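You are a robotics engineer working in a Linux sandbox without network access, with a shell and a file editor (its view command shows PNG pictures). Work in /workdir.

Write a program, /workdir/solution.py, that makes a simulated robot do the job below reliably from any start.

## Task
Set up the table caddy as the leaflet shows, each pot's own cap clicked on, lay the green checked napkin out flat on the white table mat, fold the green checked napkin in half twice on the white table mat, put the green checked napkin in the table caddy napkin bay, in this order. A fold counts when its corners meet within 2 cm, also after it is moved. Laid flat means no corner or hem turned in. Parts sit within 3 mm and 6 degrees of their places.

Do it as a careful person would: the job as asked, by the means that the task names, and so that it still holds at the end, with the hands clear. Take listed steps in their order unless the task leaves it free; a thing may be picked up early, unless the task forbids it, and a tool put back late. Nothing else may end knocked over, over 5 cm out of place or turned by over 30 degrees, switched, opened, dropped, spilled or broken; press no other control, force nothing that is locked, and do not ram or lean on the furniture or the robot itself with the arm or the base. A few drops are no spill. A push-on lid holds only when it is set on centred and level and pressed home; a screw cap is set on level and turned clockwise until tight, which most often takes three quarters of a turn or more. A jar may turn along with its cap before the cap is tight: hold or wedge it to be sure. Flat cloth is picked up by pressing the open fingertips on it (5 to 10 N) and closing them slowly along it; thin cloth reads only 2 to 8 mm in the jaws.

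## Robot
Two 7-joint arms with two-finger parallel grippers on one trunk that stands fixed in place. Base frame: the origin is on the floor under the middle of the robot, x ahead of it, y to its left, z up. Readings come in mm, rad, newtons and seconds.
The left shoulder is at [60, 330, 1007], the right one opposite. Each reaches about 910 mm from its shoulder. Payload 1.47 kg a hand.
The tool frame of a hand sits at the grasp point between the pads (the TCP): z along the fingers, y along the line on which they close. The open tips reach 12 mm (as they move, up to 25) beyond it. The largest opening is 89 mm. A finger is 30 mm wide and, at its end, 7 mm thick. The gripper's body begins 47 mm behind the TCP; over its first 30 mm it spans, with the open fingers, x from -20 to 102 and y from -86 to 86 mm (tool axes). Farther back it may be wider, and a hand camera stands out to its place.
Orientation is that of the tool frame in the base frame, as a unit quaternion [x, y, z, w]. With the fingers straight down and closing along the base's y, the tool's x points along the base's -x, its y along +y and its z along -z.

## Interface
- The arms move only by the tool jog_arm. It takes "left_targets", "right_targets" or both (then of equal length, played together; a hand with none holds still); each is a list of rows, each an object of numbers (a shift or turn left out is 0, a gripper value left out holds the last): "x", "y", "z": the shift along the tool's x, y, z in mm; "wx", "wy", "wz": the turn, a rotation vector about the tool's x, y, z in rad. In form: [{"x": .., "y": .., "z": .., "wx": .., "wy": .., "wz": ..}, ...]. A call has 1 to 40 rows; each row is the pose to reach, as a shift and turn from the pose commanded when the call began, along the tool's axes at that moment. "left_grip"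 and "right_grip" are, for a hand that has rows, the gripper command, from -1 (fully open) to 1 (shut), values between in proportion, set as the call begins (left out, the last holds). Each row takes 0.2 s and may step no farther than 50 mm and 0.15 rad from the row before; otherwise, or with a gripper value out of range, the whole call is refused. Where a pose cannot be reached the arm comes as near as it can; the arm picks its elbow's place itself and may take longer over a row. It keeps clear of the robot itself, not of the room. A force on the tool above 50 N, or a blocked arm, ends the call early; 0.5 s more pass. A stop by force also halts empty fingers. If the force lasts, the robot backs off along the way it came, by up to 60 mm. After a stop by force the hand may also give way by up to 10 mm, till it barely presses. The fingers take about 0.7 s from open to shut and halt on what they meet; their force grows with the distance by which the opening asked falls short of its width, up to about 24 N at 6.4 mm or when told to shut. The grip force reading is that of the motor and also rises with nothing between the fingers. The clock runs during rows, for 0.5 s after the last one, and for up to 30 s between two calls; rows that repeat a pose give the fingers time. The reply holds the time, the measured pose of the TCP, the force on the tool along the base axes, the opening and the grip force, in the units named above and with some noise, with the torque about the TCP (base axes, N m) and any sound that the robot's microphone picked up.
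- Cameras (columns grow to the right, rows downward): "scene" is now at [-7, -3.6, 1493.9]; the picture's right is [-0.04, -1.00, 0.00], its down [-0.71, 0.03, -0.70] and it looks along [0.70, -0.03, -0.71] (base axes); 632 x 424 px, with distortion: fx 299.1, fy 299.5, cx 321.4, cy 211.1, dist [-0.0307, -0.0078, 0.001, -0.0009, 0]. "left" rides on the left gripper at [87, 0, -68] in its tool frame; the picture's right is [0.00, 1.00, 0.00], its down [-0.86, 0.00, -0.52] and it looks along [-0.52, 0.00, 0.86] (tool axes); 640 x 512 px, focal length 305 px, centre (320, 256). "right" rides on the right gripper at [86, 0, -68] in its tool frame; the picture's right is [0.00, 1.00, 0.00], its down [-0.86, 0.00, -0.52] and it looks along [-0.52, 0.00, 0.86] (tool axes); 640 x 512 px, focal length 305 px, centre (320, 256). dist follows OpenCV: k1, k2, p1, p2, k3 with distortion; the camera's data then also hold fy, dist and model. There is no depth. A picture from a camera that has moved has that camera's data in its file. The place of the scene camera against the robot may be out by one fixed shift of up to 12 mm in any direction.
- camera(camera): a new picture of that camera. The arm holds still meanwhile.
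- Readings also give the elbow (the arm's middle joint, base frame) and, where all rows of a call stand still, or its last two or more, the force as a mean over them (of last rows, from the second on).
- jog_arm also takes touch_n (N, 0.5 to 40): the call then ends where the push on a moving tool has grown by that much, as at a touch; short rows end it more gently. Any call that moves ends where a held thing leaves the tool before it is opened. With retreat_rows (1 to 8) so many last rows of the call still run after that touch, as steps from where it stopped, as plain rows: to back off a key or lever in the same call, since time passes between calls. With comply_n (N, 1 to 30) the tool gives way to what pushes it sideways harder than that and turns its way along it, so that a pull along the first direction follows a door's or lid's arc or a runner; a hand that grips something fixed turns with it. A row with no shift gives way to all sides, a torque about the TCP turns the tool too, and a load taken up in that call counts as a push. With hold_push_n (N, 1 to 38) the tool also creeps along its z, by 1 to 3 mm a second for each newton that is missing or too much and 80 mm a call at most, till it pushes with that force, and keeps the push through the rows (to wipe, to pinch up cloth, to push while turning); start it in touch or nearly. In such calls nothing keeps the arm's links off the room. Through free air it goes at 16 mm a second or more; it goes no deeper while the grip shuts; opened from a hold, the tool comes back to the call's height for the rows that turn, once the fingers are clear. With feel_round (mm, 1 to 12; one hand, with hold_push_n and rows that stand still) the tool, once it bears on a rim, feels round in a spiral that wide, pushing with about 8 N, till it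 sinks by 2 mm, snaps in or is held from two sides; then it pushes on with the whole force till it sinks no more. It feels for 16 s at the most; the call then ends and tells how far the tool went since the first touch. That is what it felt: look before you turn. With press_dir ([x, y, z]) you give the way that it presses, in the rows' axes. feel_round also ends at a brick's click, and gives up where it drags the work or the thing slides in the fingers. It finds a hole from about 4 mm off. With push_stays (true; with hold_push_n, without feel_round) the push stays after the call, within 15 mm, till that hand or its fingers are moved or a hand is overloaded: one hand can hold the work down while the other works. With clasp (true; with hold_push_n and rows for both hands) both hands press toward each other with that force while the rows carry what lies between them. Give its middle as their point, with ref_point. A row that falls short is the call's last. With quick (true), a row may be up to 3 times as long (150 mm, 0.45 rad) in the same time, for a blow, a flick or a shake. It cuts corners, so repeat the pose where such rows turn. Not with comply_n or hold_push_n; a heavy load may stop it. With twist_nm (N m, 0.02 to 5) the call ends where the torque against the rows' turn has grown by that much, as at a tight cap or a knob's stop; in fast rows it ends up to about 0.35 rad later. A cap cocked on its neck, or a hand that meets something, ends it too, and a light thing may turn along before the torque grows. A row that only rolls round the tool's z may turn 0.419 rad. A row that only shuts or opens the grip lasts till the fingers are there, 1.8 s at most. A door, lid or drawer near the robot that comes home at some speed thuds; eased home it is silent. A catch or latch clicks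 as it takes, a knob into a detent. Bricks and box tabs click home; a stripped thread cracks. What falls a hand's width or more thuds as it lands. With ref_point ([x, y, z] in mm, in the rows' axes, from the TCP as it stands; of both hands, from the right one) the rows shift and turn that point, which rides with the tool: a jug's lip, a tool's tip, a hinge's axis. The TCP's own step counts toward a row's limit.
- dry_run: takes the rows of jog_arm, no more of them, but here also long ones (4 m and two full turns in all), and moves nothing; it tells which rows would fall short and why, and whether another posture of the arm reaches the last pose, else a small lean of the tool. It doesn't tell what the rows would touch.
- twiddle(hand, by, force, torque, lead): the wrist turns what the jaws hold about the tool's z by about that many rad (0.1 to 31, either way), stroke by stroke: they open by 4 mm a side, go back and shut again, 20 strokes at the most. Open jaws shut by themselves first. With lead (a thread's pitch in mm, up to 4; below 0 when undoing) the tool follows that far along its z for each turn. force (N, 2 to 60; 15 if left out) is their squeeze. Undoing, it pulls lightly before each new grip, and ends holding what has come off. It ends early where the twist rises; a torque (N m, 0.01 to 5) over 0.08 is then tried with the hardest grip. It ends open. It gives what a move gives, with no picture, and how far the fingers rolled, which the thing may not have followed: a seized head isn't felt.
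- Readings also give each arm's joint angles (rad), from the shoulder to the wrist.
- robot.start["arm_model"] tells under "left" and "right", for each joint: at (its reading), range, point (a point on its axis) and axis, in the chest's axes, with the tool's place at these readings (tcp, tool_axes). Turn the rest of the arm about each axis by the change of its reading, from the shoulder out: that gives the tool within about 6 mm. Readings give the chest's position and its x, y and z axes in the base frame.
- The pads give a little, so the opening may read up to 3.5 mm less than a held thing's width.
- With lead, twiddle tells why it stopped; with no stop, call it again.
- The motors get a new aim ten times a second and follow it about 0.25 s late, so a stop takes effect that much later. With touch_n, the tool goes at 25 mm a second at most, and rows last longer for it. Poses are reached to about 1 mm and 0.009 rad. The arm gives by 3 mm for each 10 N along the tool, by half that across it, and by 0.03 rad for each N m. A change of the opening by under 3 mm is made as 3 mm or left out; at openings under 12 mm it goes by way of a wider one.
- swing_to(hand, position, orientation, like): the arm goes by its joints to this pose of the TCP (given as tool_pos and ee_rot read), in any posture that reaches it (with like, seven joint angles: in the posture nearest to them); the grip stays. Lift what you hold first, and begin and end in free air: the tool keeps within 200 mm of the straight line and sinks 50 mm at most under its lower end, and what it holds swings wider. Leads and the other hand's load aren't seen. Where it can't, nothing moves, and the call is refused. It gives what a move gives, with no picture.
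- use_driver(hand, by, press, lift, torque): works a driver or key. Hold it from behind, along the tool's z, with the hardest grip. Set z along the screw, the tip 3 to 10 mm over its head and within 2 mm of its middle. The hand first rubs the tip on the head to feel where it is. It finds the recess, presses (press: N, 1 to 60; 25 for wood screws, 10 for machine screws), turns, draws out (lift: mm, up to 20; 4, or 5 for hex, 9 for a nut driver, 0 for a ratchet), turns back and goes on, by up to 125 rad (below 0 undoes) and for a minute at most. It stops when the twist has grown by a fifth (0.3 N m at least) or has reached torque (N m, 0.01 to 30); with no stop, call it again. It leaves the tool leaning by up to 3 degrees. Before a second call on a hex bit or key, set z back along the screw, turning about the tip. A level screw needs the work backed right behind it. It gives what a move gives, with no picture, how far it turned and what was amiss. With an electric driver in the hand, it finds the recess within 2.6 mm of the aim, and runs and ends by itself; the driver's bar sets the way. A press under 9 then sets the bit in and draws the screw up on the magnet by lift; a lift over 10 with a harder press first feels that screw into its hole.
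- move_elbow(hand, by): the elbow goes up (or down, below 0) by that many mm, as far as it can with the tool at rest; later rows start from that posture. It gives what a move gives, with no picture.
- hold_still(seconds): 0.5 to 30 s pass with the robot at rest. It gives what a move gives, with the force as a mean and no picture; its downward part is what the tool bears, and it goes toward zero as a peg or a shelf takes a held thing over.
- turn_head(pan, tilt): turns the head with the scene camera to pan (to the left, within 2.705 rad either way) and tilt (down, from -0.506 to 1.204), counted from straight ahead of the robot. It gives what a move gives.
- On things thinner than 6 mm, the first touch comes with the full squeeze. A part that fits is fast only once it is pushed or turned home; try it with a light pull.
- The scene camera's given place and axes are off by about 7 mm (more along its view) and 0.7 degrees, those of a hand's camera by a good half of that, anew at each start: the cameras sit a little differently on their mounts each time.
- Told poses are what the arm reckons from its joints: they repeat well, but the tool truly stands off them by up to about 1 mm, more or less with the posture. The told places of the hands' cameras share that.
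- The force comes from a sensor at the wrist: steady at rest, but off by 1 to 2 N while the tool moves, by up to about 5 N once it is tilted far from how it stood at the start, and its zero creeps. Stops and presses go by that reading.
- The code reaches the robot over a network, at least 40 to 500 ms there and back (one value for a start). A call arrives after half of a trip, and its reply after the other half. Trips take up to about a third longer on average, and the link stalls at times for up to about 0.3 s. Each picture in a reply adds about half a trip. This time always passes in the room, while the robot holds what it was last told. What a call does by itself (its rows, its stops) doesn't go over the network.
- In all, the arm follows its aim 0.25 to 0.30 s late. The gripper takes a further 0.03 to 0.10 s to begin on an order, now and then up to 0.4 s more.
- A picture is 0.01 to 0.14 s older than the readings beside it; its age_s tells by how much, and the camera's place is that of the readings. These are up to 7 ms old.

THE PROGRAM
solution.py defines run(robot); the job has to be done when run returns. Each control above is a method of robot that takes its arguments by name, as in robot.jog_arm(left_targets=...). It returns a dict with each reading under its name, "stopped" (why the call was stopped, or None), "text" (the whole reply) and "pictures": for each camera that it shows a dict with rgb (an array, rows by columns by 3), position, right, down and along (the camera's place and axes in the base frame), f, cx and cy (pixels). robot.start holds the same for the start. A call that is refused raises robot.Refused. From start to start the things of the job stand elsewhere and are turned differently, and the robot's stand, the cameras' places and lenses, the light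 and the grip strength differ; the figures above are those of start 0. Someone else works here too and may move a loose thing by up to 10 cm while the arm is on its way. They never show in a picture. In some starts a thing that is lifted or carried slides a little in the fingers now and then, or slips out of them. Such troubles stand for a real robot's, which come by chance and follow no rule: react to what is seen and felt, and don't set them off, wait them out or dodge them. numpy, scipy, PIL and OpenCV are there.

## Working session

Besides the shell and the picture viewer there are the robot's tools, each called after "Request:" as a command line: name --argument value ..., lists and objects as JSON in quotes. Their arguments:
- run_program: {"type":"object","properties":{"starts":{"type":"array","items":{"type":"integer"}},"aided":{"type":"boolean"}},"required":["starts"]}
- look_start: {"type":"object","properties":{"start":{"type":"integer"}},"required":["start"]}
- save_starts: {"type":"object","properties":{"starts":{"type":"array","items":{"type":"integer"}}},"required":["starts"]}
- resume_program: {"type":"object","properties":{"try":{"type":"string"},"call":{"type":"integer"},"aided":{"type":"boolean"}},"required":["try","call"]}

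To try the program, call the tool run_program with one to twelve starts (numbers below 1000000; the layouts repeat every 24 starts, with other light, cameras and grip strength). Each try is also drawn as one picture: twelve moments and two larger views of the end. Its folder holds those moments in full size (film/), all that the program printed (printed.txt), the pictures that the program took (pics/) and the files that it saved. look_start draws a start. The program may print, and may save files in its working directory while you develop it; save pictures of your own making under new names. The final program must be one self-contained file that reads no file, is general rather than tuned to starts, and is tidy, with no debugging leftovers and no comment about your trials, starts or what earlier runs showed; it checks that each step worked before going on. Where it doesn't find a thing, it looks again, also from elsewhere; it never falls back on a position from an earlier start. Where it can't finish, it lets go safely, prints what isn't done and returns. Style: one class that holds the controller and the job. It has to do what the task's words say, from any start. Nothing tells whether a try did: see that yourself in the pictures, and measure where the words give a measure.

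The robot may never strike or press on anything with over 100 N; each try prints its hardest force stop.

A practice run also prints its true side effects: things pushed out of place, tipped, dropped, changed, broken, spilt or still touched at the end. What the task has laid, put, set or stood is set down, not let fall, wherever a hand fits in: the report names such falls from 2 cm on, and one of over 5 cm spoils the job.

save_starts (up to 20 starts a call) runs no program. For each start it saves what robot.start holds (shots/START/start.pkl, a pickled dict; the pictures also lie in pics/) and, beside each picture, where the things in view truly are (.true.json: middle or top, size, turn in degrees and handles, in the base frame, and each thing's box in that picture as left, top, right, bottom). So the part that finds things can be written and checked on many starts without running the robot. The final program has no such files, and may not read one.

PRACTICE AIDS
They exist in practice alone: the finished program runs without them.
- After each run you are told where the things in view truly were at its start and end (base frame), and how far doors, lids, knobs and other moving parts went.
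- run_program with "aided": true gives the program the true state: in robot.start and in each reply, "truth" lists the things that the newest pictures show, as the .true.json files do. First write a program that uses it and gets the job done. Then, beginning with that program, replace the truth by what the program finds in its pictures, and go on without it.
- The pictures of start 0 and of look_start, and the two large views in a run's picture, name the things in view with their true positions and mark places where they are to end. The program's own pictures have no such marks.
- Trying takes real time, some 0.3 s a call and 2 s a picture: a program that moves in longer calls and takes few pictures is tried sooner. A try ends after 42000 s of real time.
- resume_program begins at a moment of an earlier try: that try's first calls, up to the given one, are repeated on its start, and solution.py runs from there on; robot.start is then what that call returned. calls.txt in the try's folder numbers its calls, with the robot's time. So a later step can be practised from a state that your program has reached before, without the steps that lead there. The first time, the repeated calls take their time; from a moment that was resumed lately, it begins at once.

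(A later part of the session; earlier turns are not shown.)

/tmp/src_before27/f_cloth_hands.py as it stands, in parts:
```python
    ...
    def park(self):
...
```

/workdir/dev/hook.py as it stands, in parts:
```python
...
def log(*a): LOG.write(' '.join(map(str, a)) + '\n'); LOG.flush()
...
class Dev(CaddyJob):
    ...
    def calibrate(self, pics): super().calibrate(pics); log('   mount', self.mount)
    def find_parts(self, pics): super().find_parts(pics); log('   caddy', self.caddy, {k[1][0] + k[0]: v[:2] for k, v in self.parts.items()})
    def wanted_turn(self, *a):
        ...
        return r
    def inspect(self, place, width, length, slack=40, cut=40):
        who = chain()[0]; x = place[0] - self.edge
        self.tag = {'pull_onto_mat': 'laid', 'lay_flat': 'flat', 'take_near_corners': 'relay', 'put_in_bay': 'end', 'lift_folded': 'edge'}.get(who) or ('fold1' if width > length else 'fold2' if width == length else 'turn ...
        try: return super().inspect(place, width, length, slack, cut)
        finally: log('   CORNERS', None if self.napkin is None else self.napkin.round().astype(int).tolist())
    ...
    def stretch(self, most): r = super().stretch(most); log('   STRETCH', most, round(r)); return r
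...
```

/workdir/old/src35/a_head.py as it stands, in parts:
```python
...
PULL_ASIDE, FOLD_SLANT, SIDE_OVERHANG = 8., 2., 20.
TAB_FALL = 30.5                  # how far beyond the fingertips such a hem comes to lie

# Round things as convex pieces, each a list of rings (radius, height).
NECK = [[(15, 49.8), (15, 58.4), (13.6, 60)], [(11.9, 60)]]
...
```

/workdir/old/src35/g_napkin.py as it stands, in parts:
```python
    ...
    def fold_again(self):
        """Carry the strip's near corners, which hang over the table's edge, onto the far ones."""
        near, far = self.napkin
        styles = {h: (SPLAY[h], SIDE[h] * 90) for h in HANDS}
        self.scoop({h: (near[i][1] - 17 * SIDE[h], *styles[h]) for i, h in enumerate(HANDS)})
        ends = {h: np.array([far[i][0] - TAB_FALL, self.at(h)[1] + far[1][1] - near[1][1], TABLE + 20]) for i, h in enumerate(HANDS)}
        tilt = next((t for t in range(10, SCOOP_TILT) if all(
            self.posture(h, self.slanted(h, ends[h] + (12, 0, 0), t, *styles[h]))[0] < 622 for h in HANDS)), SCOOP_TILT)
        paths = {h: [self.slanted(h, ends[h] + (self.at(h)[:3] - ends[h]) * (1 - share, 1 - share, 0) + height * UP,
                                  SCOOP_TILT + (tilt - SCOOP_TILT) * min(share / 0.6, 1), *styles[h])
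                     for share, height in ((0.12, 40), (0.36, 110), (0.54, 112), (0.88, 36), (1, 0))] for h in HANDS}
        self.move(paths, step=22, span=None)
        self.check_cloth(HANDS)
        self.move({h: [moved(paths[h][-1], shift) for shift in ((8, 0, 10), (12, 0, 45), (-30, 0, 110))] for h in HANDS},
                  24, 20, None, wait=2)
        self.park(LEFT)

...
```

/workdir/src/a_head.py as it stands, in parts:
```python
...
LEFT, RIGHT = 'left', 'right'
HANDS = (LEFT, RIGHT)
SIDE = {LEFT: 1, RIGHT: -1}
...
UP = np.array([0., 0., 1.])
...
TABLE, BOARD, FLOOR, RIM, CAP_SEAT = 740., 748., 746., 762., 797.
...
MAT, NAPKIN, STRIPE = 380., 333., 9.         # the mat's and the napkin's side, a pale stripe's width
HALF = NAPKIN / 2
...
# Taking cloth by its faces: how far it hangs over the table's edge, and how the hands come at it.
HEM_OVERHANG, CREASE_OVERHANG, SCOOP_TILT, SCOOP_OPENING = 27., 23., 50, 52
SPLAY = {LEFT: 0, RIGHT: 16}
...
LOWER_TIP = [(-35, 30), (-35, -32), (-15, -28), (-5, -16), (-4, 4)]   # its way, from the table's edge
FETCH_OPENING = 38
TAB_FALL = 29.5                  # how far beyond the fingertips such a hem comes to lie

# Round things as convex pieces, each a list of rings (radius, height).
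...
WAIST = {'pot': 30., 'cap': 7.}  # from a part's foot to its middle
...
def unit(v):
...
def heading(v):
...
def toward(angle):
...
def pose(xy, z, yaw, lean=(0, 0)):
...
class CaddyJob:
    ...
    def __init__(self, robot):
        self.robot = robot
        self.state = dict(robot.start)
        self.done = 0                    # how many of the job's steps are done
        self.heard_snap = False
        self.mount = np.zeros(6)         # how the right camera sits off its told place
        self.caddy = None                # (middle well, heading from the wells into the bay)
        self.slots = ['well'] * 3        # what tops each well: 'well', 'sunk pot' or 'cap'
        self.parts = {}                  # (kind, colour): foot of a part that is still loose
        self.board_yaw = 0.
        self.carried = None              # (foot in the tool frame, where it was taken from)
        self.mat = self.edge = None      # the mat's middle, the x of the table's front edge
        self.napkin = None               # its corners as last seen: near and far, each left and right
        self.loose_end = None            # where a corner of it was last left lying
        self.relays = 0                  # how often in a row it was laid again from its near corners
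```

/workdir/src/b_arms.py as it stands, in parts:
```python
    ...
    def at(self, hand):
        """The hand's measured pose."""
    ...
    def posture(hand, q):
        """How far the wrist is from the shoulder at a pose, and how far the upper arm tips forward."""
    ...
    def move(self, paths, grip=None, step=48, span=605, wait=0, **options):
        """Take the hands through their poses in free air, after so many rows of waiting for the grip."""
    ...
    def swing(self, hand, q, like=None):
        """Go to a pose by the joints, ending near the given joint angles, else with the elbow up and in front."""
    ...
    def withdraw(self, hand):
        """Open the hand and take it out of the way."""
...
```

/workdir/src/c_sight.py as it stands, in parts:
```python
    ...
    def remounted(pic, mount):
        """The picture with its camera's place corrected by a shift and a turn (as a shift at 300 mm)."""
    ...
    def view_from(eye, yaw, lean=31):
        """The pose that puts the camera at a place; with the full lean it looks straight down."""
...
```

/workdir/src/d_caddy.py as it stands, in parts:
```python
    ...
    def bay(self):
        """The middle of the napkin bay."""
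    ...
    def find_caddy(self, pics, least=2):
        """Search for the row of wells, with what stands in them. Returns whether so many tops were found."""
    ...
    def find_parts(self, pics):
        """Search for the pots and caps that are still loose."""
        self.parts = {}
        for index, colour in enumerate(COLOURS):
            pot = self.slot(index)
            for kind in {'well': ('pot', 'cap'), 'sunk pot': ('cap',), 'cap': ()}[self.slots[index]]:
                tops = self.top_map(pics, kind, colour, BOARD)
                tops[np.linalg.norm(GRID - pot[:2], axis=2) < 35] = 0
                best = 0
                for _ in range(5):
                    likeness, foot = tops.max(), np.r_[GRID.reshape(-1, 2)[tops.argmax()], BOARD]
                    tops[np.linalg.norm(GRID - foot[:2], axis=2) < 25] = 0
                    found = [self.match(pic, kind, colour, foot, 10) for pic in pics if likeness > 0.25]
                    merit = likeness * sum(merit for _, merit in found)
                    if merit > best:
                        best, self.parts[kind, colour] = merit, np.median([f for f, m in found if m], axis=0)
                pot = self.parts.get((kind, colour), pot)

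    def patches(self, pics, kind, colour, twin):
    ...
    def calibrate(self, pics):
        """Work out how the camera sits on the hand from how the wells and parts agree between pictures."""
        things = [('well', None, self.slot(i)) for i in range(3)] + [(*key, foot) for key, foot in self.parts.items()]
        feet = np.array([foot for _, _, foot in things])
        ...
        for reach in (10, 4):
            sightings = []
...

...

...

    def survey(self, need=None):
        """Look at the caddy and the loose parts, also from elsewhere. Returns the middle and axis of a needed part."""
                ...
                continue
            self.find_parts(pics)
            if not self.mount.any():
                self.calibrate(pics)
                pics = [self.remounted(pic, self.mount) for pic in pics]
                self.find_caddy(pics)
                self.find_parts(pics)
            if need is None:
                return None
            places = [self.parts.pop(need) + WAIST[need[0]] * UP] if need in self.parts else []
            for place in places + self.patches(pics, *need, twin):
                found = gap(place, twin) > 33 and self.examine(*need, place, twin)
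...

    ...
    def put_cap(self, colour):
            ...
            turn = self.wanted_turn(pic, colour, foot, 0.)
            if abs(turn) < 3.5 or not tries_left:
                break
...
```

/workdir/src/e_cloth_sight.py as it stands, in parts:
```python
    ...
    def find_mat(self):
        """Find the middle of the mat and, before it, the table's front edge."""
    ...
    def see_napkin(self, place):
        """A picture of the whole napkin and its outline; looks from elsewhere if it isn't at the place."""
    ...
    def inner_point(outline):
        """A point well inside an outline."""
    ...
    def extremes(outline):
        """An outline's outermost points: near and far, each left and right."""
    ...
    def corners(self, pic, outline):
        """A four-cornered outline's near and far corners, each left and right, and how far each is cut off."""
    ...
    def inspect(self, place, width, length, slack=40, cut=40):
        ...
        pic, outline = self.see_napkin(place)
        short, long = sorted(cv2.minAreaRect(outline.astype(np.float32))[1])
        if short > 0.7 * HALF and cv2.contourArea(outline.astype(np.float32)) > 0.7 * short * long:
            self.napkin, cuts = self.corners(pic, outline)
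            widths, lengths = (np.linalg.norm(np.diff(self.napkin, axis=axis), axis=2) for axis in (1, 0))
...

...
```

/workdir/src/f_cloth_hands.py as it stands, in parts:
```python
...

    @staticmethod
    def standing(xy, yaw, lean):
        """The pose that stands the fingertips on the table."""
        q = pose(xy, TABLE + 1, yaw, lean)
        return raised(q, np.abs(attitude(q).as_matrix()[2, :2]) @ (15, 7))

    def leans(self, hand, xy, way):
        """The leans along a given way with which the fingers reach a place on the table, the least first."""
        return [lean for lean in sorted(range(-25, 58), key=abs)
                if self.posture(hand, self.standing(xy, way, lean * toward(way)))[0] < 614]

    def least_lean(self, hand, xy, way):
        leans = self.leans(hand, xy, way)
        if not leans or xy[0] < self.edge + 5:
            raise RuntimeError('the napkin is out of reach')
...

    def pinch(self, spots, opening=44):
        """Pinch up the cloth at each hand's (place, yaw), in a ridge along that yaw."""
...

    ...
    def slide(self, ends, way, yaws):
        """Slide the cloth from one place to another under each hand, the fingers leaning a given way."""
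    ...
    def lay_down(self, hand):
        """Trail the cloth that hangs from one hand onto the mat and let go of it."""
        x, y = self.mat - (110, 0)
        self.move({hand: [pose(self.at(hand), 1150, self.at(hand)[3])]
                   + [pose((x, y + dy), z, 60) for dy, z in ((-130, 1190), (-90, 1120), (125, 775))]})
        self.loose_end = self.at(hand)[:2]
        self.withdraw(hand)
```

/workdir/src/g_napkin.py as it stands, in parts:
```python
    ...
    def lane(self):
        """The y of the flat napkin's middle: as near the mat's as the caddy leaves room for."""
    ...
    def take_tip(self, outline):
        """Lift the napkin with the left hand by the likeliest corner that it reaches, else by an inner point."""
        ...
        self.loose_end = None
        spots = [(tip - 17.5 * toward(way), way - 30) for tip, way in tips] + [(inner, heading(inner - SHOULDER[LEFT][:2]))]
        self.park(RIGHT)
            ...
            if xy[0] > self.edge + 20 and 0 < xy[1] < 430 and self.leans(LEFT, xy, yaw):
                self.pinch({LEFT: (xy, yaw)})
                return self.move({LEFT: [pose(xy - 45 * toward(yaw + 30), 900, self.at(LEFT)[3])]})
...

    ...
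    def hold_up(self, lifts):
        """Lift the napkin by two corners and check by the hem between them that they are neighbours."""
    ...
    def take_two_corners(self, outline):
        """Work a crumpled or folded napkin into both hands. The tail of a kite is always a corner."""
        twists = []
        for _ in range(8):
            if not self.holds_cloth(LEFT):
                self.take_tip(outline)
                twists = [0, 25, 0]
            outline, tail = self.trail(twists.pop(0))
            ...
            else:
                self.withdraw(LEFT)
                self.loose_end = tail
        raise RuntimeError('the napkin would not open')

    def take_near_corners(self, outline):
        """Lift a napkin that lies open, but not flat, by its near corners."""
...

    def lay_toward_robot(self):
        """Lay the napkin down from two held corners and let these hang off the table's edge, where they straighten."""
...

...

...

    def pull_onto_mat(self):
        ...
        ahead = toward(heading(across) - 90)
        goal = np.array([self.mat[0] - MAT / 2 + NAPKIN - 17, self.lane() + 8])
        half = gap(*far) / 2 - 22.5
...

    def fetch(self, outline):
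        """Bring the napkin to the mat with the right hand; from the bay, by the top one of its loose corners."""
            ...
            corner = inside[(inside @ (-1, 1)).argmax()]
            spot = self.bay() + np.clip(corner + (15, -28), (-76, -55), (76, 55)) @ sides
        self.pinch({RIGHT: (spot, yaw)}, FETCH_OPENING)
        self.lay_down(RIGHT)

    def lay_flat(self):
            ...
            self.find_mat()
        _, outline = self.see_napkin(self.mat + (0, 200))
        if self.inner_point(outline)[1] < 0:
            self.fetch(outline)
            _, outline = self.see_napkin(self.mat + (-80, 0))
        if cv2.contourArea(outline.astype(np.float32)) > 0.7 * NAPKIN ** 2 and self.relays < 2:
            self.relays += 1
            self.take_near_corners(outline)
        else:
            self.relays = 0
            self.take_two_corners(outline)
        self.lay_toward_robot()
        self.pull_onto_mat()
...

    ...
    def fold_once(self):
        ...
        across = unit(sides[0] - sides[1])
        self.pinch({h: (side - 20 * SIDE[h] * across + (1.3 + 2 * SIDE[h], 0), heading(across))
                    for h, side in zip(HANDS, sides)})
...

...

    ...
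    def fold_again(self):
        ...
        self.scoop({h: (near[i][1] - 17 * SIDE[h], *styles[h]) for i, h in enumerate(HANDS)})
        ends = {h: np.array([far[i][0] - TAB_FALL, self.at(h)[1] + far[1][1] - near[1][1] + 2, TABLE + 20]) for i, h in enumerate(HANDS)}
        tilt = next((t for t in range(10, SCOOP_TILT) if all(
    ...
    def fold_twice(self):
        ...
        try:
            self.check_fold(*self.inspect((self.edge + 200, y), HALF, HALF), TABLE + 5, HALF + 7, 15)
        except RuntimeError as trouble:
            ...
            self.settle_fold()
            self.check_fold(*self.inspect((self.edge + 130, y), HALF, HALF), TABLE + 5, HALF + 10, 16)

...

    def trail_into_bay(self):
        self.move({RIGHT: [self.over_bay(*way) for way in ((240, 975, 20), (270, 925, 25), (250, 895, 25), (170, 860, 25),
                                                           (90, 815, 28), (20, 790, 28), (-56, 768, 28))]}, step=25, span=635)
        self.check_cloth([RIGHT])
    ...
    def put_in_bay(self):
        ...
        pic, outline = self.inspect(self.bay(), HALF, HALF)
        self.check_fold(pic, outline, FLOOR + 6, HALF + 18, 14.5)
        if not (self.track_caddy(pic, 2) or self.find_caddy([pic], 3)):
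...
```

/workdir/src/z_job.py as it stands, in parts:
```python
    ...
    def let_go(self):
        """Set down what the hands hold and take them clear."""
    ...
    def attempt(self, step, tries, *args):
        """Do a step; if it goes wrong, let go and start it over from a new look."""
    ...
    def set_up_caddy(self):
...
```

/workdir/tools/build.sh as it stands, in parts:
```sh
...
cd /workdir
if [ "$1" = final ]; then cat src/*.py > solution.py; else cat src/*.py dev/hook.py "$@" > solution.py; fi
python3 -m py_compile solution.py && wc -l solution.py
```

```bash
cd /workdir && mkdir -p old/src36 && cp src/*.py old/src36/ && python3 - <<'E'
import re
def sub(f,a,b,n=1):
    s=open(f).read(); assert s.count(a)==n,(f,a,s.count(a)); open(f,'w').write(s.replace(a,b))
A,D,E_,F,G='src/a_head.py','src/d_caddy.py','src/e_cloth_sight.py','src/f_cloth_hands.py','src/g_napkin.py'
sub(A,"= 27., 23., 50, 52","= 26., 23., 50, 52")
sub(A,"""FETCH_OPENING = 38
TAB_FALL = 29.5                  # how far beyond the fingertips such a hem comes to lie
""","""TAB_FALL = 30.5                  # how far beyond the fingertips such a hem comes to lie
PINCH_OPENING, PEEL_OPENING = 44, 36         # to pinch up cloth, and to pinch up its top layer alone
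""")
sub(A,"""        self.relays = 0                  # how often in a row it was laid again from its near corners
""","""        self.layered = False             # whether it may lie in layers
        self.relays = 0                  # how often in a row it was laid again from its far corners
""")
# parts: only the first survey notes the loose parts
sub(D,'''        """Search for the pots and caps that are still loose."""
        self.parts = {}
''','''        """The feet of the pots and caps that still stand loose, by (kind, colour)."""
        parts = {}
''')
sub(D,"""best, self.parts[kind, colour] = merit, np.median([f for f, m in found if m], axis=0)
                pot = self.parts.get((kind, colour), pot)
""","""best, parts[kind, colour] = merit, np.median([f for f, m in found if m], axis=0)
                pot = parts.get((kind, colour), pot)
        return parts
""")
sub(D,"""            self.find_parts(pics)
            if not self.mount.any():
                self.calibrate(pics)
                pics = [self.remounted(pic, self.mount) for pic in pics]
                self.find_caddy(pics)
                self.find_parts(pics)
            if need is None:
                return None
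            places = [self.parts.pop(need) + WAIST[need[0]] * UP] if need in self.parts else []
""","""            if not self.mount.any():
                self.calibrate(pics)
                pics = [self.remounted(pic, self.mount) for pic in pics]
                self.find_caddy(pics)
                self.parts = self.find_parts(pics)
            if need is None:
                return None
            places = [foot + WAIST[need[0]] * UP for part, foot in self.find_parts(pics).items() if part == need]
""")
sub(D,"""[(*key, foot) for key, foot in self.parts.items()]""","""[(*part, foot) for part, foot in self.find_parts(pics).items()]""")
sub(D,"abs(turn) < 3.5","abs(turn) < 2.8")
sub(F,'''    def leans(self, hand, xy, way):
        """The leans along a given way with which the fingers reach a place on the table, the least first."""
        return [lean for lean in sorted(range(-25, 58), key=abs)
                if self.posture(hand, self.standing(xy, way, lean * toward(way)))[0] < 614]

    def least_lean(self, hand, xy, way):
        leans = self.leans(hand, xy, way)
''','''    def leans(self, hand, xy, way, span=614):
        """The leans along a given way with which the fingers reach a place on the table, the least first."""
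        return [lean for lean in sorted(range(-25, 58), key=abs)
                if self.posture(hand, self.standing(xy, way, lean * toward(way)))[0] < span]

    def least_lean(self, hand, xy, way):
        leans = self.leans(hand, xy, way) or self.leans(hand, xy, way, 620) or self.leans(hand, xy, way, 628)
''')
sub(F,"def pinch(self, spots, opening=44):","def pinch(self, spots, opening=PINCH_OPENING):")
sub(F,"""        x, y = self.mat - (110, 0)
        self.move({hand: [pose(self.at(hand), 1150, self.at(hand)[3])]
                   + [pose((x, y + dy), z, 60) for dy, z in ((-130, 1190), (-90, 1120), (125, 775))]})
        self.loose_end = self.at(hand)[:2]
""","""        self.move({hand: [pose(self.at(hand), 1150, self.at(hand)[3])]
                   + [pose(self.mat + (dx, dy), z, 60) for dx, dy, z in
                      ((10, -115, 1190), (0, -90, 1130), (-50, 10, 1020), (-125, 160, 775))]})
        self.loose_end = self.at(hand)[:2] + (0, 50)
""")
sub(G,"""        spots = [(tip - 17.5 * toward(way), way - 30) for tip, way in tips]""","""        inside, opening = (32, PEEL_OPENING) if self.layered else (17.5, PINCH_OPENING)
        spots = [(tip - inside * toward(way), way - 30) for tip, way in tips]""")
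sub(G,"self.pinch({LEFT: (xy, yaw)})","self.pinch({LEFT: (xy, yaw)}, opening)")
sub(G,"for _ in range(8):","for _ in range(10):")
sub(G,"twists = [0, 25, 0]","twists = [0, 25]")
sub(G,"""                self.withdraw(LEFT)
                self.loose_end = tail
""","""                self.withdraw(LEFT)
                self.loose_end, self.layered = tail, length <= NAPKIN + 7
""")
s=open(G).read()
a=s.index("    def take_near_corners"); b=s.index("    def lay_toward_robot")
s=s[:a]+'''    def lies_across(self, outline):
        """Whether the napkin lies as a rectangle, open or folded once, with its whole width across the table."""
        near, far = self.extremes(outline)
        return self.is_rectangle(outline) and min(near[0, 1] - near[1, 1], far[0, 1] - far[1, 1]) > NAPKIN - 70

    def take_far_corners(self, pic, outline):
        """Lift a napkin that lies across the table by the far corners of its top layer."""
        near, far = self.corners(pic, outline)[0]
        across, surplus = unit(far[0] - far[1]), far[:, 0].max() - self.edge - 245
        if surplus > 15:
            sides = {h: far[i] + 0.45 * (near[i] - far[i]) - 25 * SIDE[h] * across for i, h in enumerate(HANDS)}
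            self.slide({h: (xy, xy - (surplus, 0)) for h, xy in sides.items()}, 0, {h: 0 for h in HANDS})
            self.park(LEFT)
            pic, outline = self.see_napkin((self.edge + 150, self.lane()))
            if not self.lies_across(outline):
                raise RuntimeError('the napkin has rucked up')
            far = self.corners(pic, outline)[0][1]
            across = unit(far[0] - far[1])
        self.pinch({h: (far[i] - 29 * toward(heading(across) - 90) - 19 * SIDE[h] * across, heading(across))
                    for i, h in enumerate(HANDS)}, 40)
        self.hold_up({h: (-40, 0, 150) for h in HANDS})

'''+s[b:]
open(G,'w').write(s)
sub(G,"goal = np.array([self.mat[0] - MAT / 2 + NAPKIN - 17, self.lane() + 8])","goal = np.array([self.mat[0] - MAT / 2 + NAPKIN - 17, min(self.lane() + 8, self.mat[1] + 23)])")
sub(G,"corner + (15, -28), (-76, -55), (76, 55)) @ sides\n        self.pinch({RIGHT: (spot, yaw)}, FETCH_OPENING)","corner + (15, -33), (-76, -55), (76, 55)) @ sides\n        self.pinch({RIGHT: (spot, yaw)}, PEEL_OPENING)")
sub(G,"""        _, outline = self.see_napkin(self.mat + (0, 200))
        if self.inner_point(outline)[1] < 0:
            self.fetch(outline)
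            _, outline = self.see_napkin(self.mat + (-80, 0))
        if cv2.contourArea(outline.astype(np.float32)) > 0.7 * NAPKIN ** 2 and self.relays < 2:
            self.relays += 1
            self.take_near_corners(outline)
        else:
            self.relays = 0
            self.take_two_corners(outline)
""","""        pic, outline = self.see_napkin(self.mat + (0, 200))
        if self.inner_point(outline)[1] < 0:
            self.fetch(outline)
            pic, outline = self.see_napkin(self.mat + (-80, 0))
        if self.lies_across(outline) and self.relays < 4:
            self.relays += 1
            self.take_far_corners(pic, outline)
        else:
            self.relays = 0
            self.take_two_corners(outline)
        self.layered = True
""")
sub(G,"(1.3 + 2 * SIDE[h], 0)","(2 + 3.5 * SIDE[h], 0)")
sub(G,"far[1][1] - near[1][1] + 2, TABLE","far[1][1] - near[1][1], TABLE")
sub(G,"TABLE + 5, HALF + 7, 15)","TABLE + 5, HALF + 10, 17.5)")
sub(G,"TABLE + 5, HALF + 10, 16)","TABLE + 5, HALF + 14, 19)")
sub(G,"FLOOR + 6, HALF + 18, 14.5)","FLOOR + 6, HALF + 22, 21)")
sub(G,"    def trail_into_bay(self):\n",'    def trail_into_bay(self):\n        """Draw the hanging napkin over the mat and the caddy\'s side, so that it comes to lie flat in the bay."""\n')
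sub(E_,'''    def inspect(self, place''','''    @staticmethod
    def is_rectangle(outline):
        short, long = sorted(cv2.minAreaRect(outline.astype(np.float32))[1])
        return short > 0.7 * HALF and cv2.contourArea(outline.astype(np.float32)) > 0.7 * short * long

    def inspect(self, place''')
sub(E_,"""        short, long = sorted(cv2.minAreaRect(outline.astype(np.float32))[1])
        if short > 0.7 * HALF and cv2.contourArea(outline.astype(np.float32)) > 0.7 * short * long:
""","""        if self.is_rectangle(outline):
""")
sub('dev/hook.py',"def find_parts(self, pics): super().find_parts(pics); log('   caddy', self.caddy, {k[1][0] + k[0]: v[:2] for k, v in self.parts.items()})","def find_parts(self, pics): r = super().find_parts(pics); log('   caddy', self.caddy, {k[1][0] + k[0]: v[:2] for k, v in r.items()}); return r")
E
cat tools/mock.py; cat tools/build.sh dev/which.py
```

```text
"""Kinematic stand-in: checks row limits and replays saved pictures. usage: mock.py START pkl..."""
import sys, os, pickle, numpy as np, runpy, tempfile
from scipy.spatial.transform import Rotation as Rot
sys.path.insert(0,'/workdir/tools'); import ik
class Refused(Exception): pass
class Mock:
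    Refused = Refused
    def __init__(s, start, pics):
        s.start = pickle.load(open(f'/workdir/shots/{start}/start.pkl', 'rb')); s.pics = pics; s.n = 0
        s.start['truth'] = __import__('json').load(open(f'/workdir/shots/{start}/pics/000_scene.true.json'))['things']
        s.st = {k: v for k, v in s.start.items() if k not in ('pictures', 'truth', 'arm_model')}; s.st['text'] = 'taken'; s.st['stopped'] = None
    def follow(s, h, p, R, q=None, it=4):
        q, err, el = ik.solve(h, s.st[h + '_joint angles'] if q is None else q, np.array(p), R, it=it)
        s.st[h + '_joint angles'] = q.round(3).tolist(); s.st[h + '_elbow'] = el.round().tolist()
        if err > 3 or (h == 'left' and el[1] > 375): s.warn.append((s.n + 1, h[0], int(err), int(el[1])))
    warn = []
    def out(s): s.n += 1; return dict(s.st)
    def jog_arm(s, **k):
        for h in ('left', 'right'):
            rows = k.get(h + '_targets')
            if not rows: continue
            assert 1 <= len(rows) <= 40
            p0 = np.array(s.st[h + '_tool_pos']); R0 = Rot.from_quat(s.st[h + '_ee_rot']); p, R = np.zeros(3), Rot.identity()
            for r in rows:
                q = np.array([r.get(a, 0) for a in 'xyz']); Q = Rot.from_rotvec([r.get(a, 0) for a in ('wx', 'wy', 'wz')])
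                if np.linalg.norm(q - p) > 50 or (R.inv() * Q).magnitude() > 0.15: raise Refused(f'row too long {np.linalg.norm(q-p)} {(R.inv()*Q).magnitude()}')
                p, R = q, Q
                if not k.get('touch_n'): s.follow(h, p0 + R0.apply(p), R0 * R)
            if k.get('touch_n'): p = p * 0.3
            s.st[h + '_tool_pos'] = (p0 + R0.apply(p)).tolist(); s.st[h + '_ee_rot'] = (R0 * R).as_quat().tolist()
            if h + '_grip' in k: assert -1 <= k[h + '_grip'] <= 1; s.st[h + '_grip_width'] = max(2., (1 - k[h + '_grip']) * 44.5)
        s.st['time'] = round(s.st['time'] + 0.5 + 0.2 * len(rows or k.get('left_targets')), 1)
        return s.out()
    def swing_to(s, hand, position, orientation, like=None):
        s.follow(hand, position, Rot.from_quat(orientation), like, 40)
        s.st[hand + '_tool_pos'] = list(position); s.st[hand + '_ee_rot'] = list(orientation); s.st['time'] += 2; return s.out()
    def camera(s, camera):
        D = pickle.load(open(s.pics.pop(0) if len(s.pics) > 1 else s.pics[0], 'rb'))
        return {'text': 'taken', 'stopped': None, 'pictures': {camera: D['pic']}, 'truth': D.get('truth')}
    def hold_still(s, seconds): return s.out()
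    def turn_head(s, pan, tilt): return s.out()
    def move_elbow(s, hand, by): return s.out()
if __name__ == '__main__':
    pics = [os.path.abspath(p) for p in sys.argv[2:]]; os.chdir(tempfile.mkdtemp())
    m = Mock(int(sys.argv[1]), pics); runpy.run_path('/workdir/solution.py')['run'](m); print('ok', m.n, 'calls', m.st['time'], 's', os.getcwd(), 'warn', list({w[:2]: w for w in m.warn}.values()))
# build.sh [final | extra dev files...]
cd /workdir
if [ "$1" = final ]; then cat src/*.py > solution.py; else cat src/*.py dev/hook.py "$@" > solution.py; fi
python3 -m py_compile solution.py && wc -l solution.py
HEADS = {0: [-0.038, 0.794], 1: [-0.119, 0.7], 2: [0.047, 0.632], 3: [0.134, 0.689], 4: [-0.042, 0.796], 5: [-0.075, 0.789], 6: [0.012, 0.801], 7: [-0.023, 0.796], 8: [-0.01, 0.707], 9: [-0.152, 0.684], 10: [0.052, 0.646], 11: [0.002, 0.791], 12: [0.077, 0.686], 13: [0.012, 0.785], 14: [-0.033, 0.791], 15: [0.098, 0.771], 16: [-0.148, 0.74], 17: [-0.065, 0.805], 18: [-0.063, 0.796], 19: [0.002, 0.803], 20: [-0.068, 0.798], 21: [-0.002, 0.791], 22: [0.009, 0.789], 23: [-0.106, 0.819]}
def which(robot):
    h = robot.start['head pan, tilt']
    return min(HEADS, key=lambda i: abs(HEADS[i][0] - h[0]) + abs(HEADS[i][1] - h[1]))
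```

```bash
cd /workdir && cat > dev/which.py <<'E'
CADDIES = [(688,-230,-6),(696,-240,12),(729,-226,-8),(700,-219,-10),(713,-215,7),(733,-250,-1),(692,-217,8),(702,-218,19),(725,-229,8),(723,-243,-3),(707,-222,-1),(711,-233,6),(705,-260,-3),(696,-250,1),(698,-219,6),(704,-222,-6),(732,-216,-12),(688,-218,-14),(731,-244,-1),(696,-233,-15),(739,-227,-9),(723,-235,-5),(706,-224,-2),(719,-264,1)]
def which(robot):
    c = [t for t in robot.start['truth'] if t['name'] == 'wooden table caddy'][0]
    return int(np.argmin(np.abs(np.array(CADDIES) - [*c['centre'][:2], c['yaw'] + 90]).sum(1)))
E
cat > dev/c10.py <<'E'
# whole job with forced rejections in some starts, then a forced redo from the bay, capped in time
class Enough(Exception): pass
def main(job):
    k = which(job.robot); mock = type(job.robot).__name__ == 'Mock'
    force = {1: ['flat'], 3: ['fold1']}.get(k % 4, [])
    log('   VAR', k, force)
    if mock: job.stretch = lambda most: (Dev.stretch(job, most), 300)[1]
    try:
        if mock: job.park(LEFT); job.swing(RIGHT, job.view_from((660, -340, 1060), -70)); job.survey()
        else: job.set_up_caddy()
    except RuntimeError: log('>>> Trouble: CADDY GIVEN UP'); job.let_go(); job.park(RIGHT)
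    inspect, call, t0 = job.inspect, job.call, job.state['time']
    def forced(place, width, length, *a):
        r = inspect(place, width, length, *a)
        stage = 'flat' if width == length == NAPKIN else 'fold1' if width > length else None
        if force and force[0] == stage: force.pop(0); raise RuntimeError('FORCED')
        return r
    def timed(name, **a):
        if name == 'camera' and job.state['time'] > t0 + 700: call(name, **a); raise Enough()
        return call(name, **a)
    job.inspect, job.call = forced, timed
    if mock:
        job.find_mat(); job.take_far_corners(*job.see_napkin(job.mat)); job.lay_toward_robot()
        job.fetch(np.array([[680, -170.], [850, -170], [850, -330], [680, -330]] * 4)); job.layered = True; job.take_tip(job.see_napkin(job.mat)[1]); return
    try:
        job.attempt(job.do_napkin, 8); log('   DONE'); log('   ROUND')
        force[:] = ['fold1']
        job.attempt(job.do_napkin, 8); log('   DONE')
    except (Enough, RuntimeError): log('   ENOUGH')
E
bash tools/build.sh dev/which.py dev/c10.py && R=runs/031_start66 && ls $R | grep pkl | tr '\n' ' ' && python3 tools/mock.py 18 $R/p0[123]_*.pkl $R/p23_*.pkl $R/p27_flat.pkl $R/p26_laid.pkl $R/p26_laid.pkl $R/p23_*.pkl
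```

```text
1554 solution.py
p01_survey.pkl p02_survey.pkl p03_survey.pkl p04_pick_part.pkl p05_seat_part.pkl p06_put_pot.pkl p07_pick_part.pkl p08_seat_part.pkl p09_put_pot.pkl p10_pick_part.pkl p11_seat_part.pkl p12_put_pot.pkl p13_pick_part.pkl p14_seat_part.pkl p15_put_cap.pkl p16_put_cap.pkl p17_pick_part.pkl p18_seat_part.pkl p19_put_cap.pkl p20_pick_part.pkl p21_seat_part.pkl p22_put_cap.pkl p23_look_down.pkl p24_look_down.pkl p25_kite.pkl p26_mid.pkl p27_laid.pkl p28_flat.pkl p29_fold1.pkl p30_turned.pkl p31_edge2.pkl p32_fold2.pkl p33_edge.pkl p34_put_in_bay.pkl p35_end.pkl CRASH file or directory: '/workdir/runs/031_start66/p27_flat.pkl'

ok 7 calls 12.9 s /tmp/tmpr5zu_sg3 warn []
```

```bash
cd /workdir && R=runs/031_start66 && python3 tools/mock.py 18 $R/p0[123]_*.pkl $R/p23_*.pkl $R/p28_flat.pkl $R/p27_laid.pkl $R/p24_*.pkl > /tmp/o.txt; cat /tmp/o.txt; cut -c1-150 $(grep -o '/tmp/tmp[a-z0-9_]*' /tmp/o.txt)/log.txt | grep -v "look p\|napkin" | tail -42
```

```text
ok 46 calls 79.4 s /tmp/tmpda8bnchp warn []
#9 t=12 move<look_down r[641,61,1007,45,22,22] w=89.0 Fz=0.0 e=-274
#11 t=13 move<look_down r[681,46,1007,45,22,22] w=89.0 Fz=0.0 e=-272
#13 t=15 move<hover l[733,221,757,0,9,0] w=2.0 Fz=0.0 e=291 r[734,-62,757,0,9,0] w=2.0 Fz=0.0 e=-228
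#14 t=16 shift<press_on l[733,221,745,0,9,0] w=2.0 Fz=0.0 e=291
#15 t=17 shift<press_on r[734,-62,745,0,9,0] w=2.0 Fz=0.0 e=-228
#16 t=18 shift<press_on l[733,221,745,0,9,0] w=2.0 Fz=0.0 e=291 r[734,-62,745,0,9,0] w=2.0 Fz=0.0 e=-228
#17 t=20 move<drag l[600,221,745,0,9,0] w=2.0 Fz=0.0 e=295 r[601,-62,745,0,9,0] w=2.0 Fz=0.0 e=-237
#18 t=21 shift<rise l[600,221,825,0,9,0] w=2.0 Fz=0.0 e=303 r[601,-62,825,0,9,0] w=2.0 Fz=0.0 e=-252
#19 t=23 swing<park l[680,390,900,0,0,0] w=2.0 Fz=0.0 e=349
#20 t=25 move<look_down r[619,51,1007,45,22,22] w=89.0 Fz=0.0 e=-277
#22 t=28 move<hover l[759,215,757,89,0,-9] w=40.0 Fz=0.0 e=287 r[751,-90,763,89,1,32] w=40.0 Fz=0.0 e=-329
#23 t=29 shift<press_on l[759,215,745,89,0,-9] w=40.0 Fz=0.0 e=287
#24 t=30 shift<press_on l[759,215,745,89,0,-9] w=40.0 Fz=0.0 e=286
#25 t=31 shift<pinch l[759,215,745,89,0,-9] w=2.0 Fz=0.0 e=286
#26 t=32 shift<press_on r[751,-90,751,89,1,32] w=40.0 Fz=0.0 e=-329
#27 t=33 shift<press_on r[751,-90,751,89,1,32] w=40.0 Fz=0.0 e=-328
#28 t=33 shift<pinch r[751,-90,751,89,1,32] w=2.0 Fz=0.0 e=-328
#29 t=34 shift<pinch l[759,215,770,89,0,-9] w=2.0 Fz=0.0 e=287 r[751,-90,776,89,1,32] w=2.0 Fz=0.0 e=-329
#30 t=36 move<carry_cloth l[700,240,1085,90,13,-2] w=2.0 Fz=0.0 e=291 r[700,-20,1085,90,22,11] w=2.0 Fz=0.0 e=-276
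#31 t=39 shift<stretch l[700,254,1085,90,13,-2] w=2.0 Fz=0.0 e=291 r[700,-34,1085,90,22,11] w=2.0 Fz=0.0 e=-276
   STRETCH 350 287
#32 t=41 move<carry_cloth l[879,251,1052,90,45,-4] w=2.0 Fz=0.0 e=288 r[879,-31,1052,90,59,22] w=2.0 Fz=0.0 e=-268
#33 t=45 move<carry_cloth l[497,222,756,90,-2,0] w=2.0 Fz=0.0 e=281 r[497,-60,756,90,0,0] w=2.0 Fz=0.0 e=-281
#34 t=47 move<lay_toward_robot l[599,231,900,90,0,0] w=36.0 Fz=0.0 e=288 r[599,-51,900,90,0,0] w=36.0 Fz=0.0 e=-279
#35 t=49 swing<park l[680,390,900,0,0,0] w=36.0 Fz=0.0 e=349
#36 t=53 move<hover r[695,-203,755,-1,0,0] w=36.0 Fz=0.0 e=-290
#37 t=53 shift<press_on r[695,-203,743,-1,0,0] w=36.0 Fz=0.0 e=-290
#38 t=54 shift<press_on r[695,-203,743,-1,0,0] w=36.0 Fz=0.0 e=-289
#39 t=55 shift<pinch r[695,-203,743,-1,0,0] w=2.0 Fz=0.0 e=-289
#40 t=56 shift<pinch r[695,-203,768,-1,0,0] w=2.0 Fz=0.0 e=-290
#41 t=62 move<lay_down r[611,240,775,60,18,19] w=2.0 Fz=0.0 e=-149
#42 t=63 shift<grip r[611,240,775,60,18,19] w=58.0 Fz=0.0 e=-149
#43 t=64 shift<rise r[611,240,880,60,18,19] w=58.0 Fz=0.0 e=-161
#44 t=66 swing<park r[600,-330,960,0,-3,0] w=58.0 Fz=0.0 e=-330
#45 t=68 move<look_down r[681,46,1007,45,22,22] w=89.0 Fz=0.0 e=-265
#47 t=70 swing<park r[600,-330,960,0,-3,0] w=89.0 Fz=0.0 e=-330
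#48 t=75 move<hover l[660,292,755,146,0,0] w=36.0 Fz=0.0 e=266
#49 t=76 shift<press_on l[660,292,743,146,0,0] w=36.0 Fz=0.0 e=266
#50 t=77 shift<press_on l[660,292,743,146,0,0] w=36.0 Fz=0.0 e=266
#51 t=77 shift<pinch l[660,292,743,146,0,0] w=2.0 Fz=0.0 e=266
#52 t=78 shift<pinch l[660,292,768,146,0,0] w=2.0 Fz=0.0 e=267
#53 t=79 move<take_tip l[703,306,900,146,0,0] w=2.0 Fz=0.0 e=284
```

```bash
cd /workdir && ls && wc -l src/*.py && cat dev/c10.py
```

```text
__pycache__
dev
old
pics
runs
shots
solution.py
src
start0
tools
view
  124 src/a_head.py
  144 src/b_arms.py
  210 src/c_sight.py
  357 src/d_caddy.py
  154 src/e_cloth_sight.py
  107 src/f_cloth_hands.py
  289 src/g_napkin.py
   64 src/z_job.py
 1449 total
# whole job with forced rejections in some starts, then a forced redo from the bay, capped in time
class Enough(Exception): pass
def main(job):
    k = which(job.robot); mock = type(job.robot).__name__ == 'Mock'
    force = {1: ['flat'], 3: ['fold1']}.get(k % 4, [])
    log('   VAR', k, force)
    if mock: job.stretch = lambda most: (Dev.stretch(job, most), 300)[1]
    try:
        if mock: job.park(LEFT); job.swing(RIGHT, job.view_from((660, -340, 1060), -70)); job.survey()
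        else: job.set_up_caddy()
    except RuntimeError: log('>>> Trouble: CADDY GIVEN UP'); job.let_go(); job.park(RIGHT)
    inspect, call, t0 = job.inspect, job.call, job.state['time']
    def forced(place, width, length, *a):
        r = inspect(place, width, length, *a)
        stage = 'flat' if width == length == NAPKIN else 'fold1' if width > length else None
        if force and force[0] == stage: force.pop(0); raise RuntimeError('FORCED')
        return r
    def timed(name, **a):
        if name == 'camera' and job.state['time'] > t0 + 700: call(name, **a); raise Enough()
        return call(name, **a)
    job.inspect, job.call = forced, timed
    if mock:
        job.find_mat(); job.take_far_corners(*job.see_napkin(job.mat)); job.lay_toward_robot()
        job.fetch(np.array([[680, -170.], [850, -170], [850, -330], [680, -330]] * 4)); job.layered = True; job.take_tip(job.see_napkin(job.mat)[1]); return
    try:
        job.attempt(job.do_napkin, 8); log('   DONE'); log('   ROUND')
        force[:] = ['fold1']
        job.attempt(job.do_napkin, 8); log('   DONE')
    except (Enough, RuntimeError): log('   ENOUGH')
```

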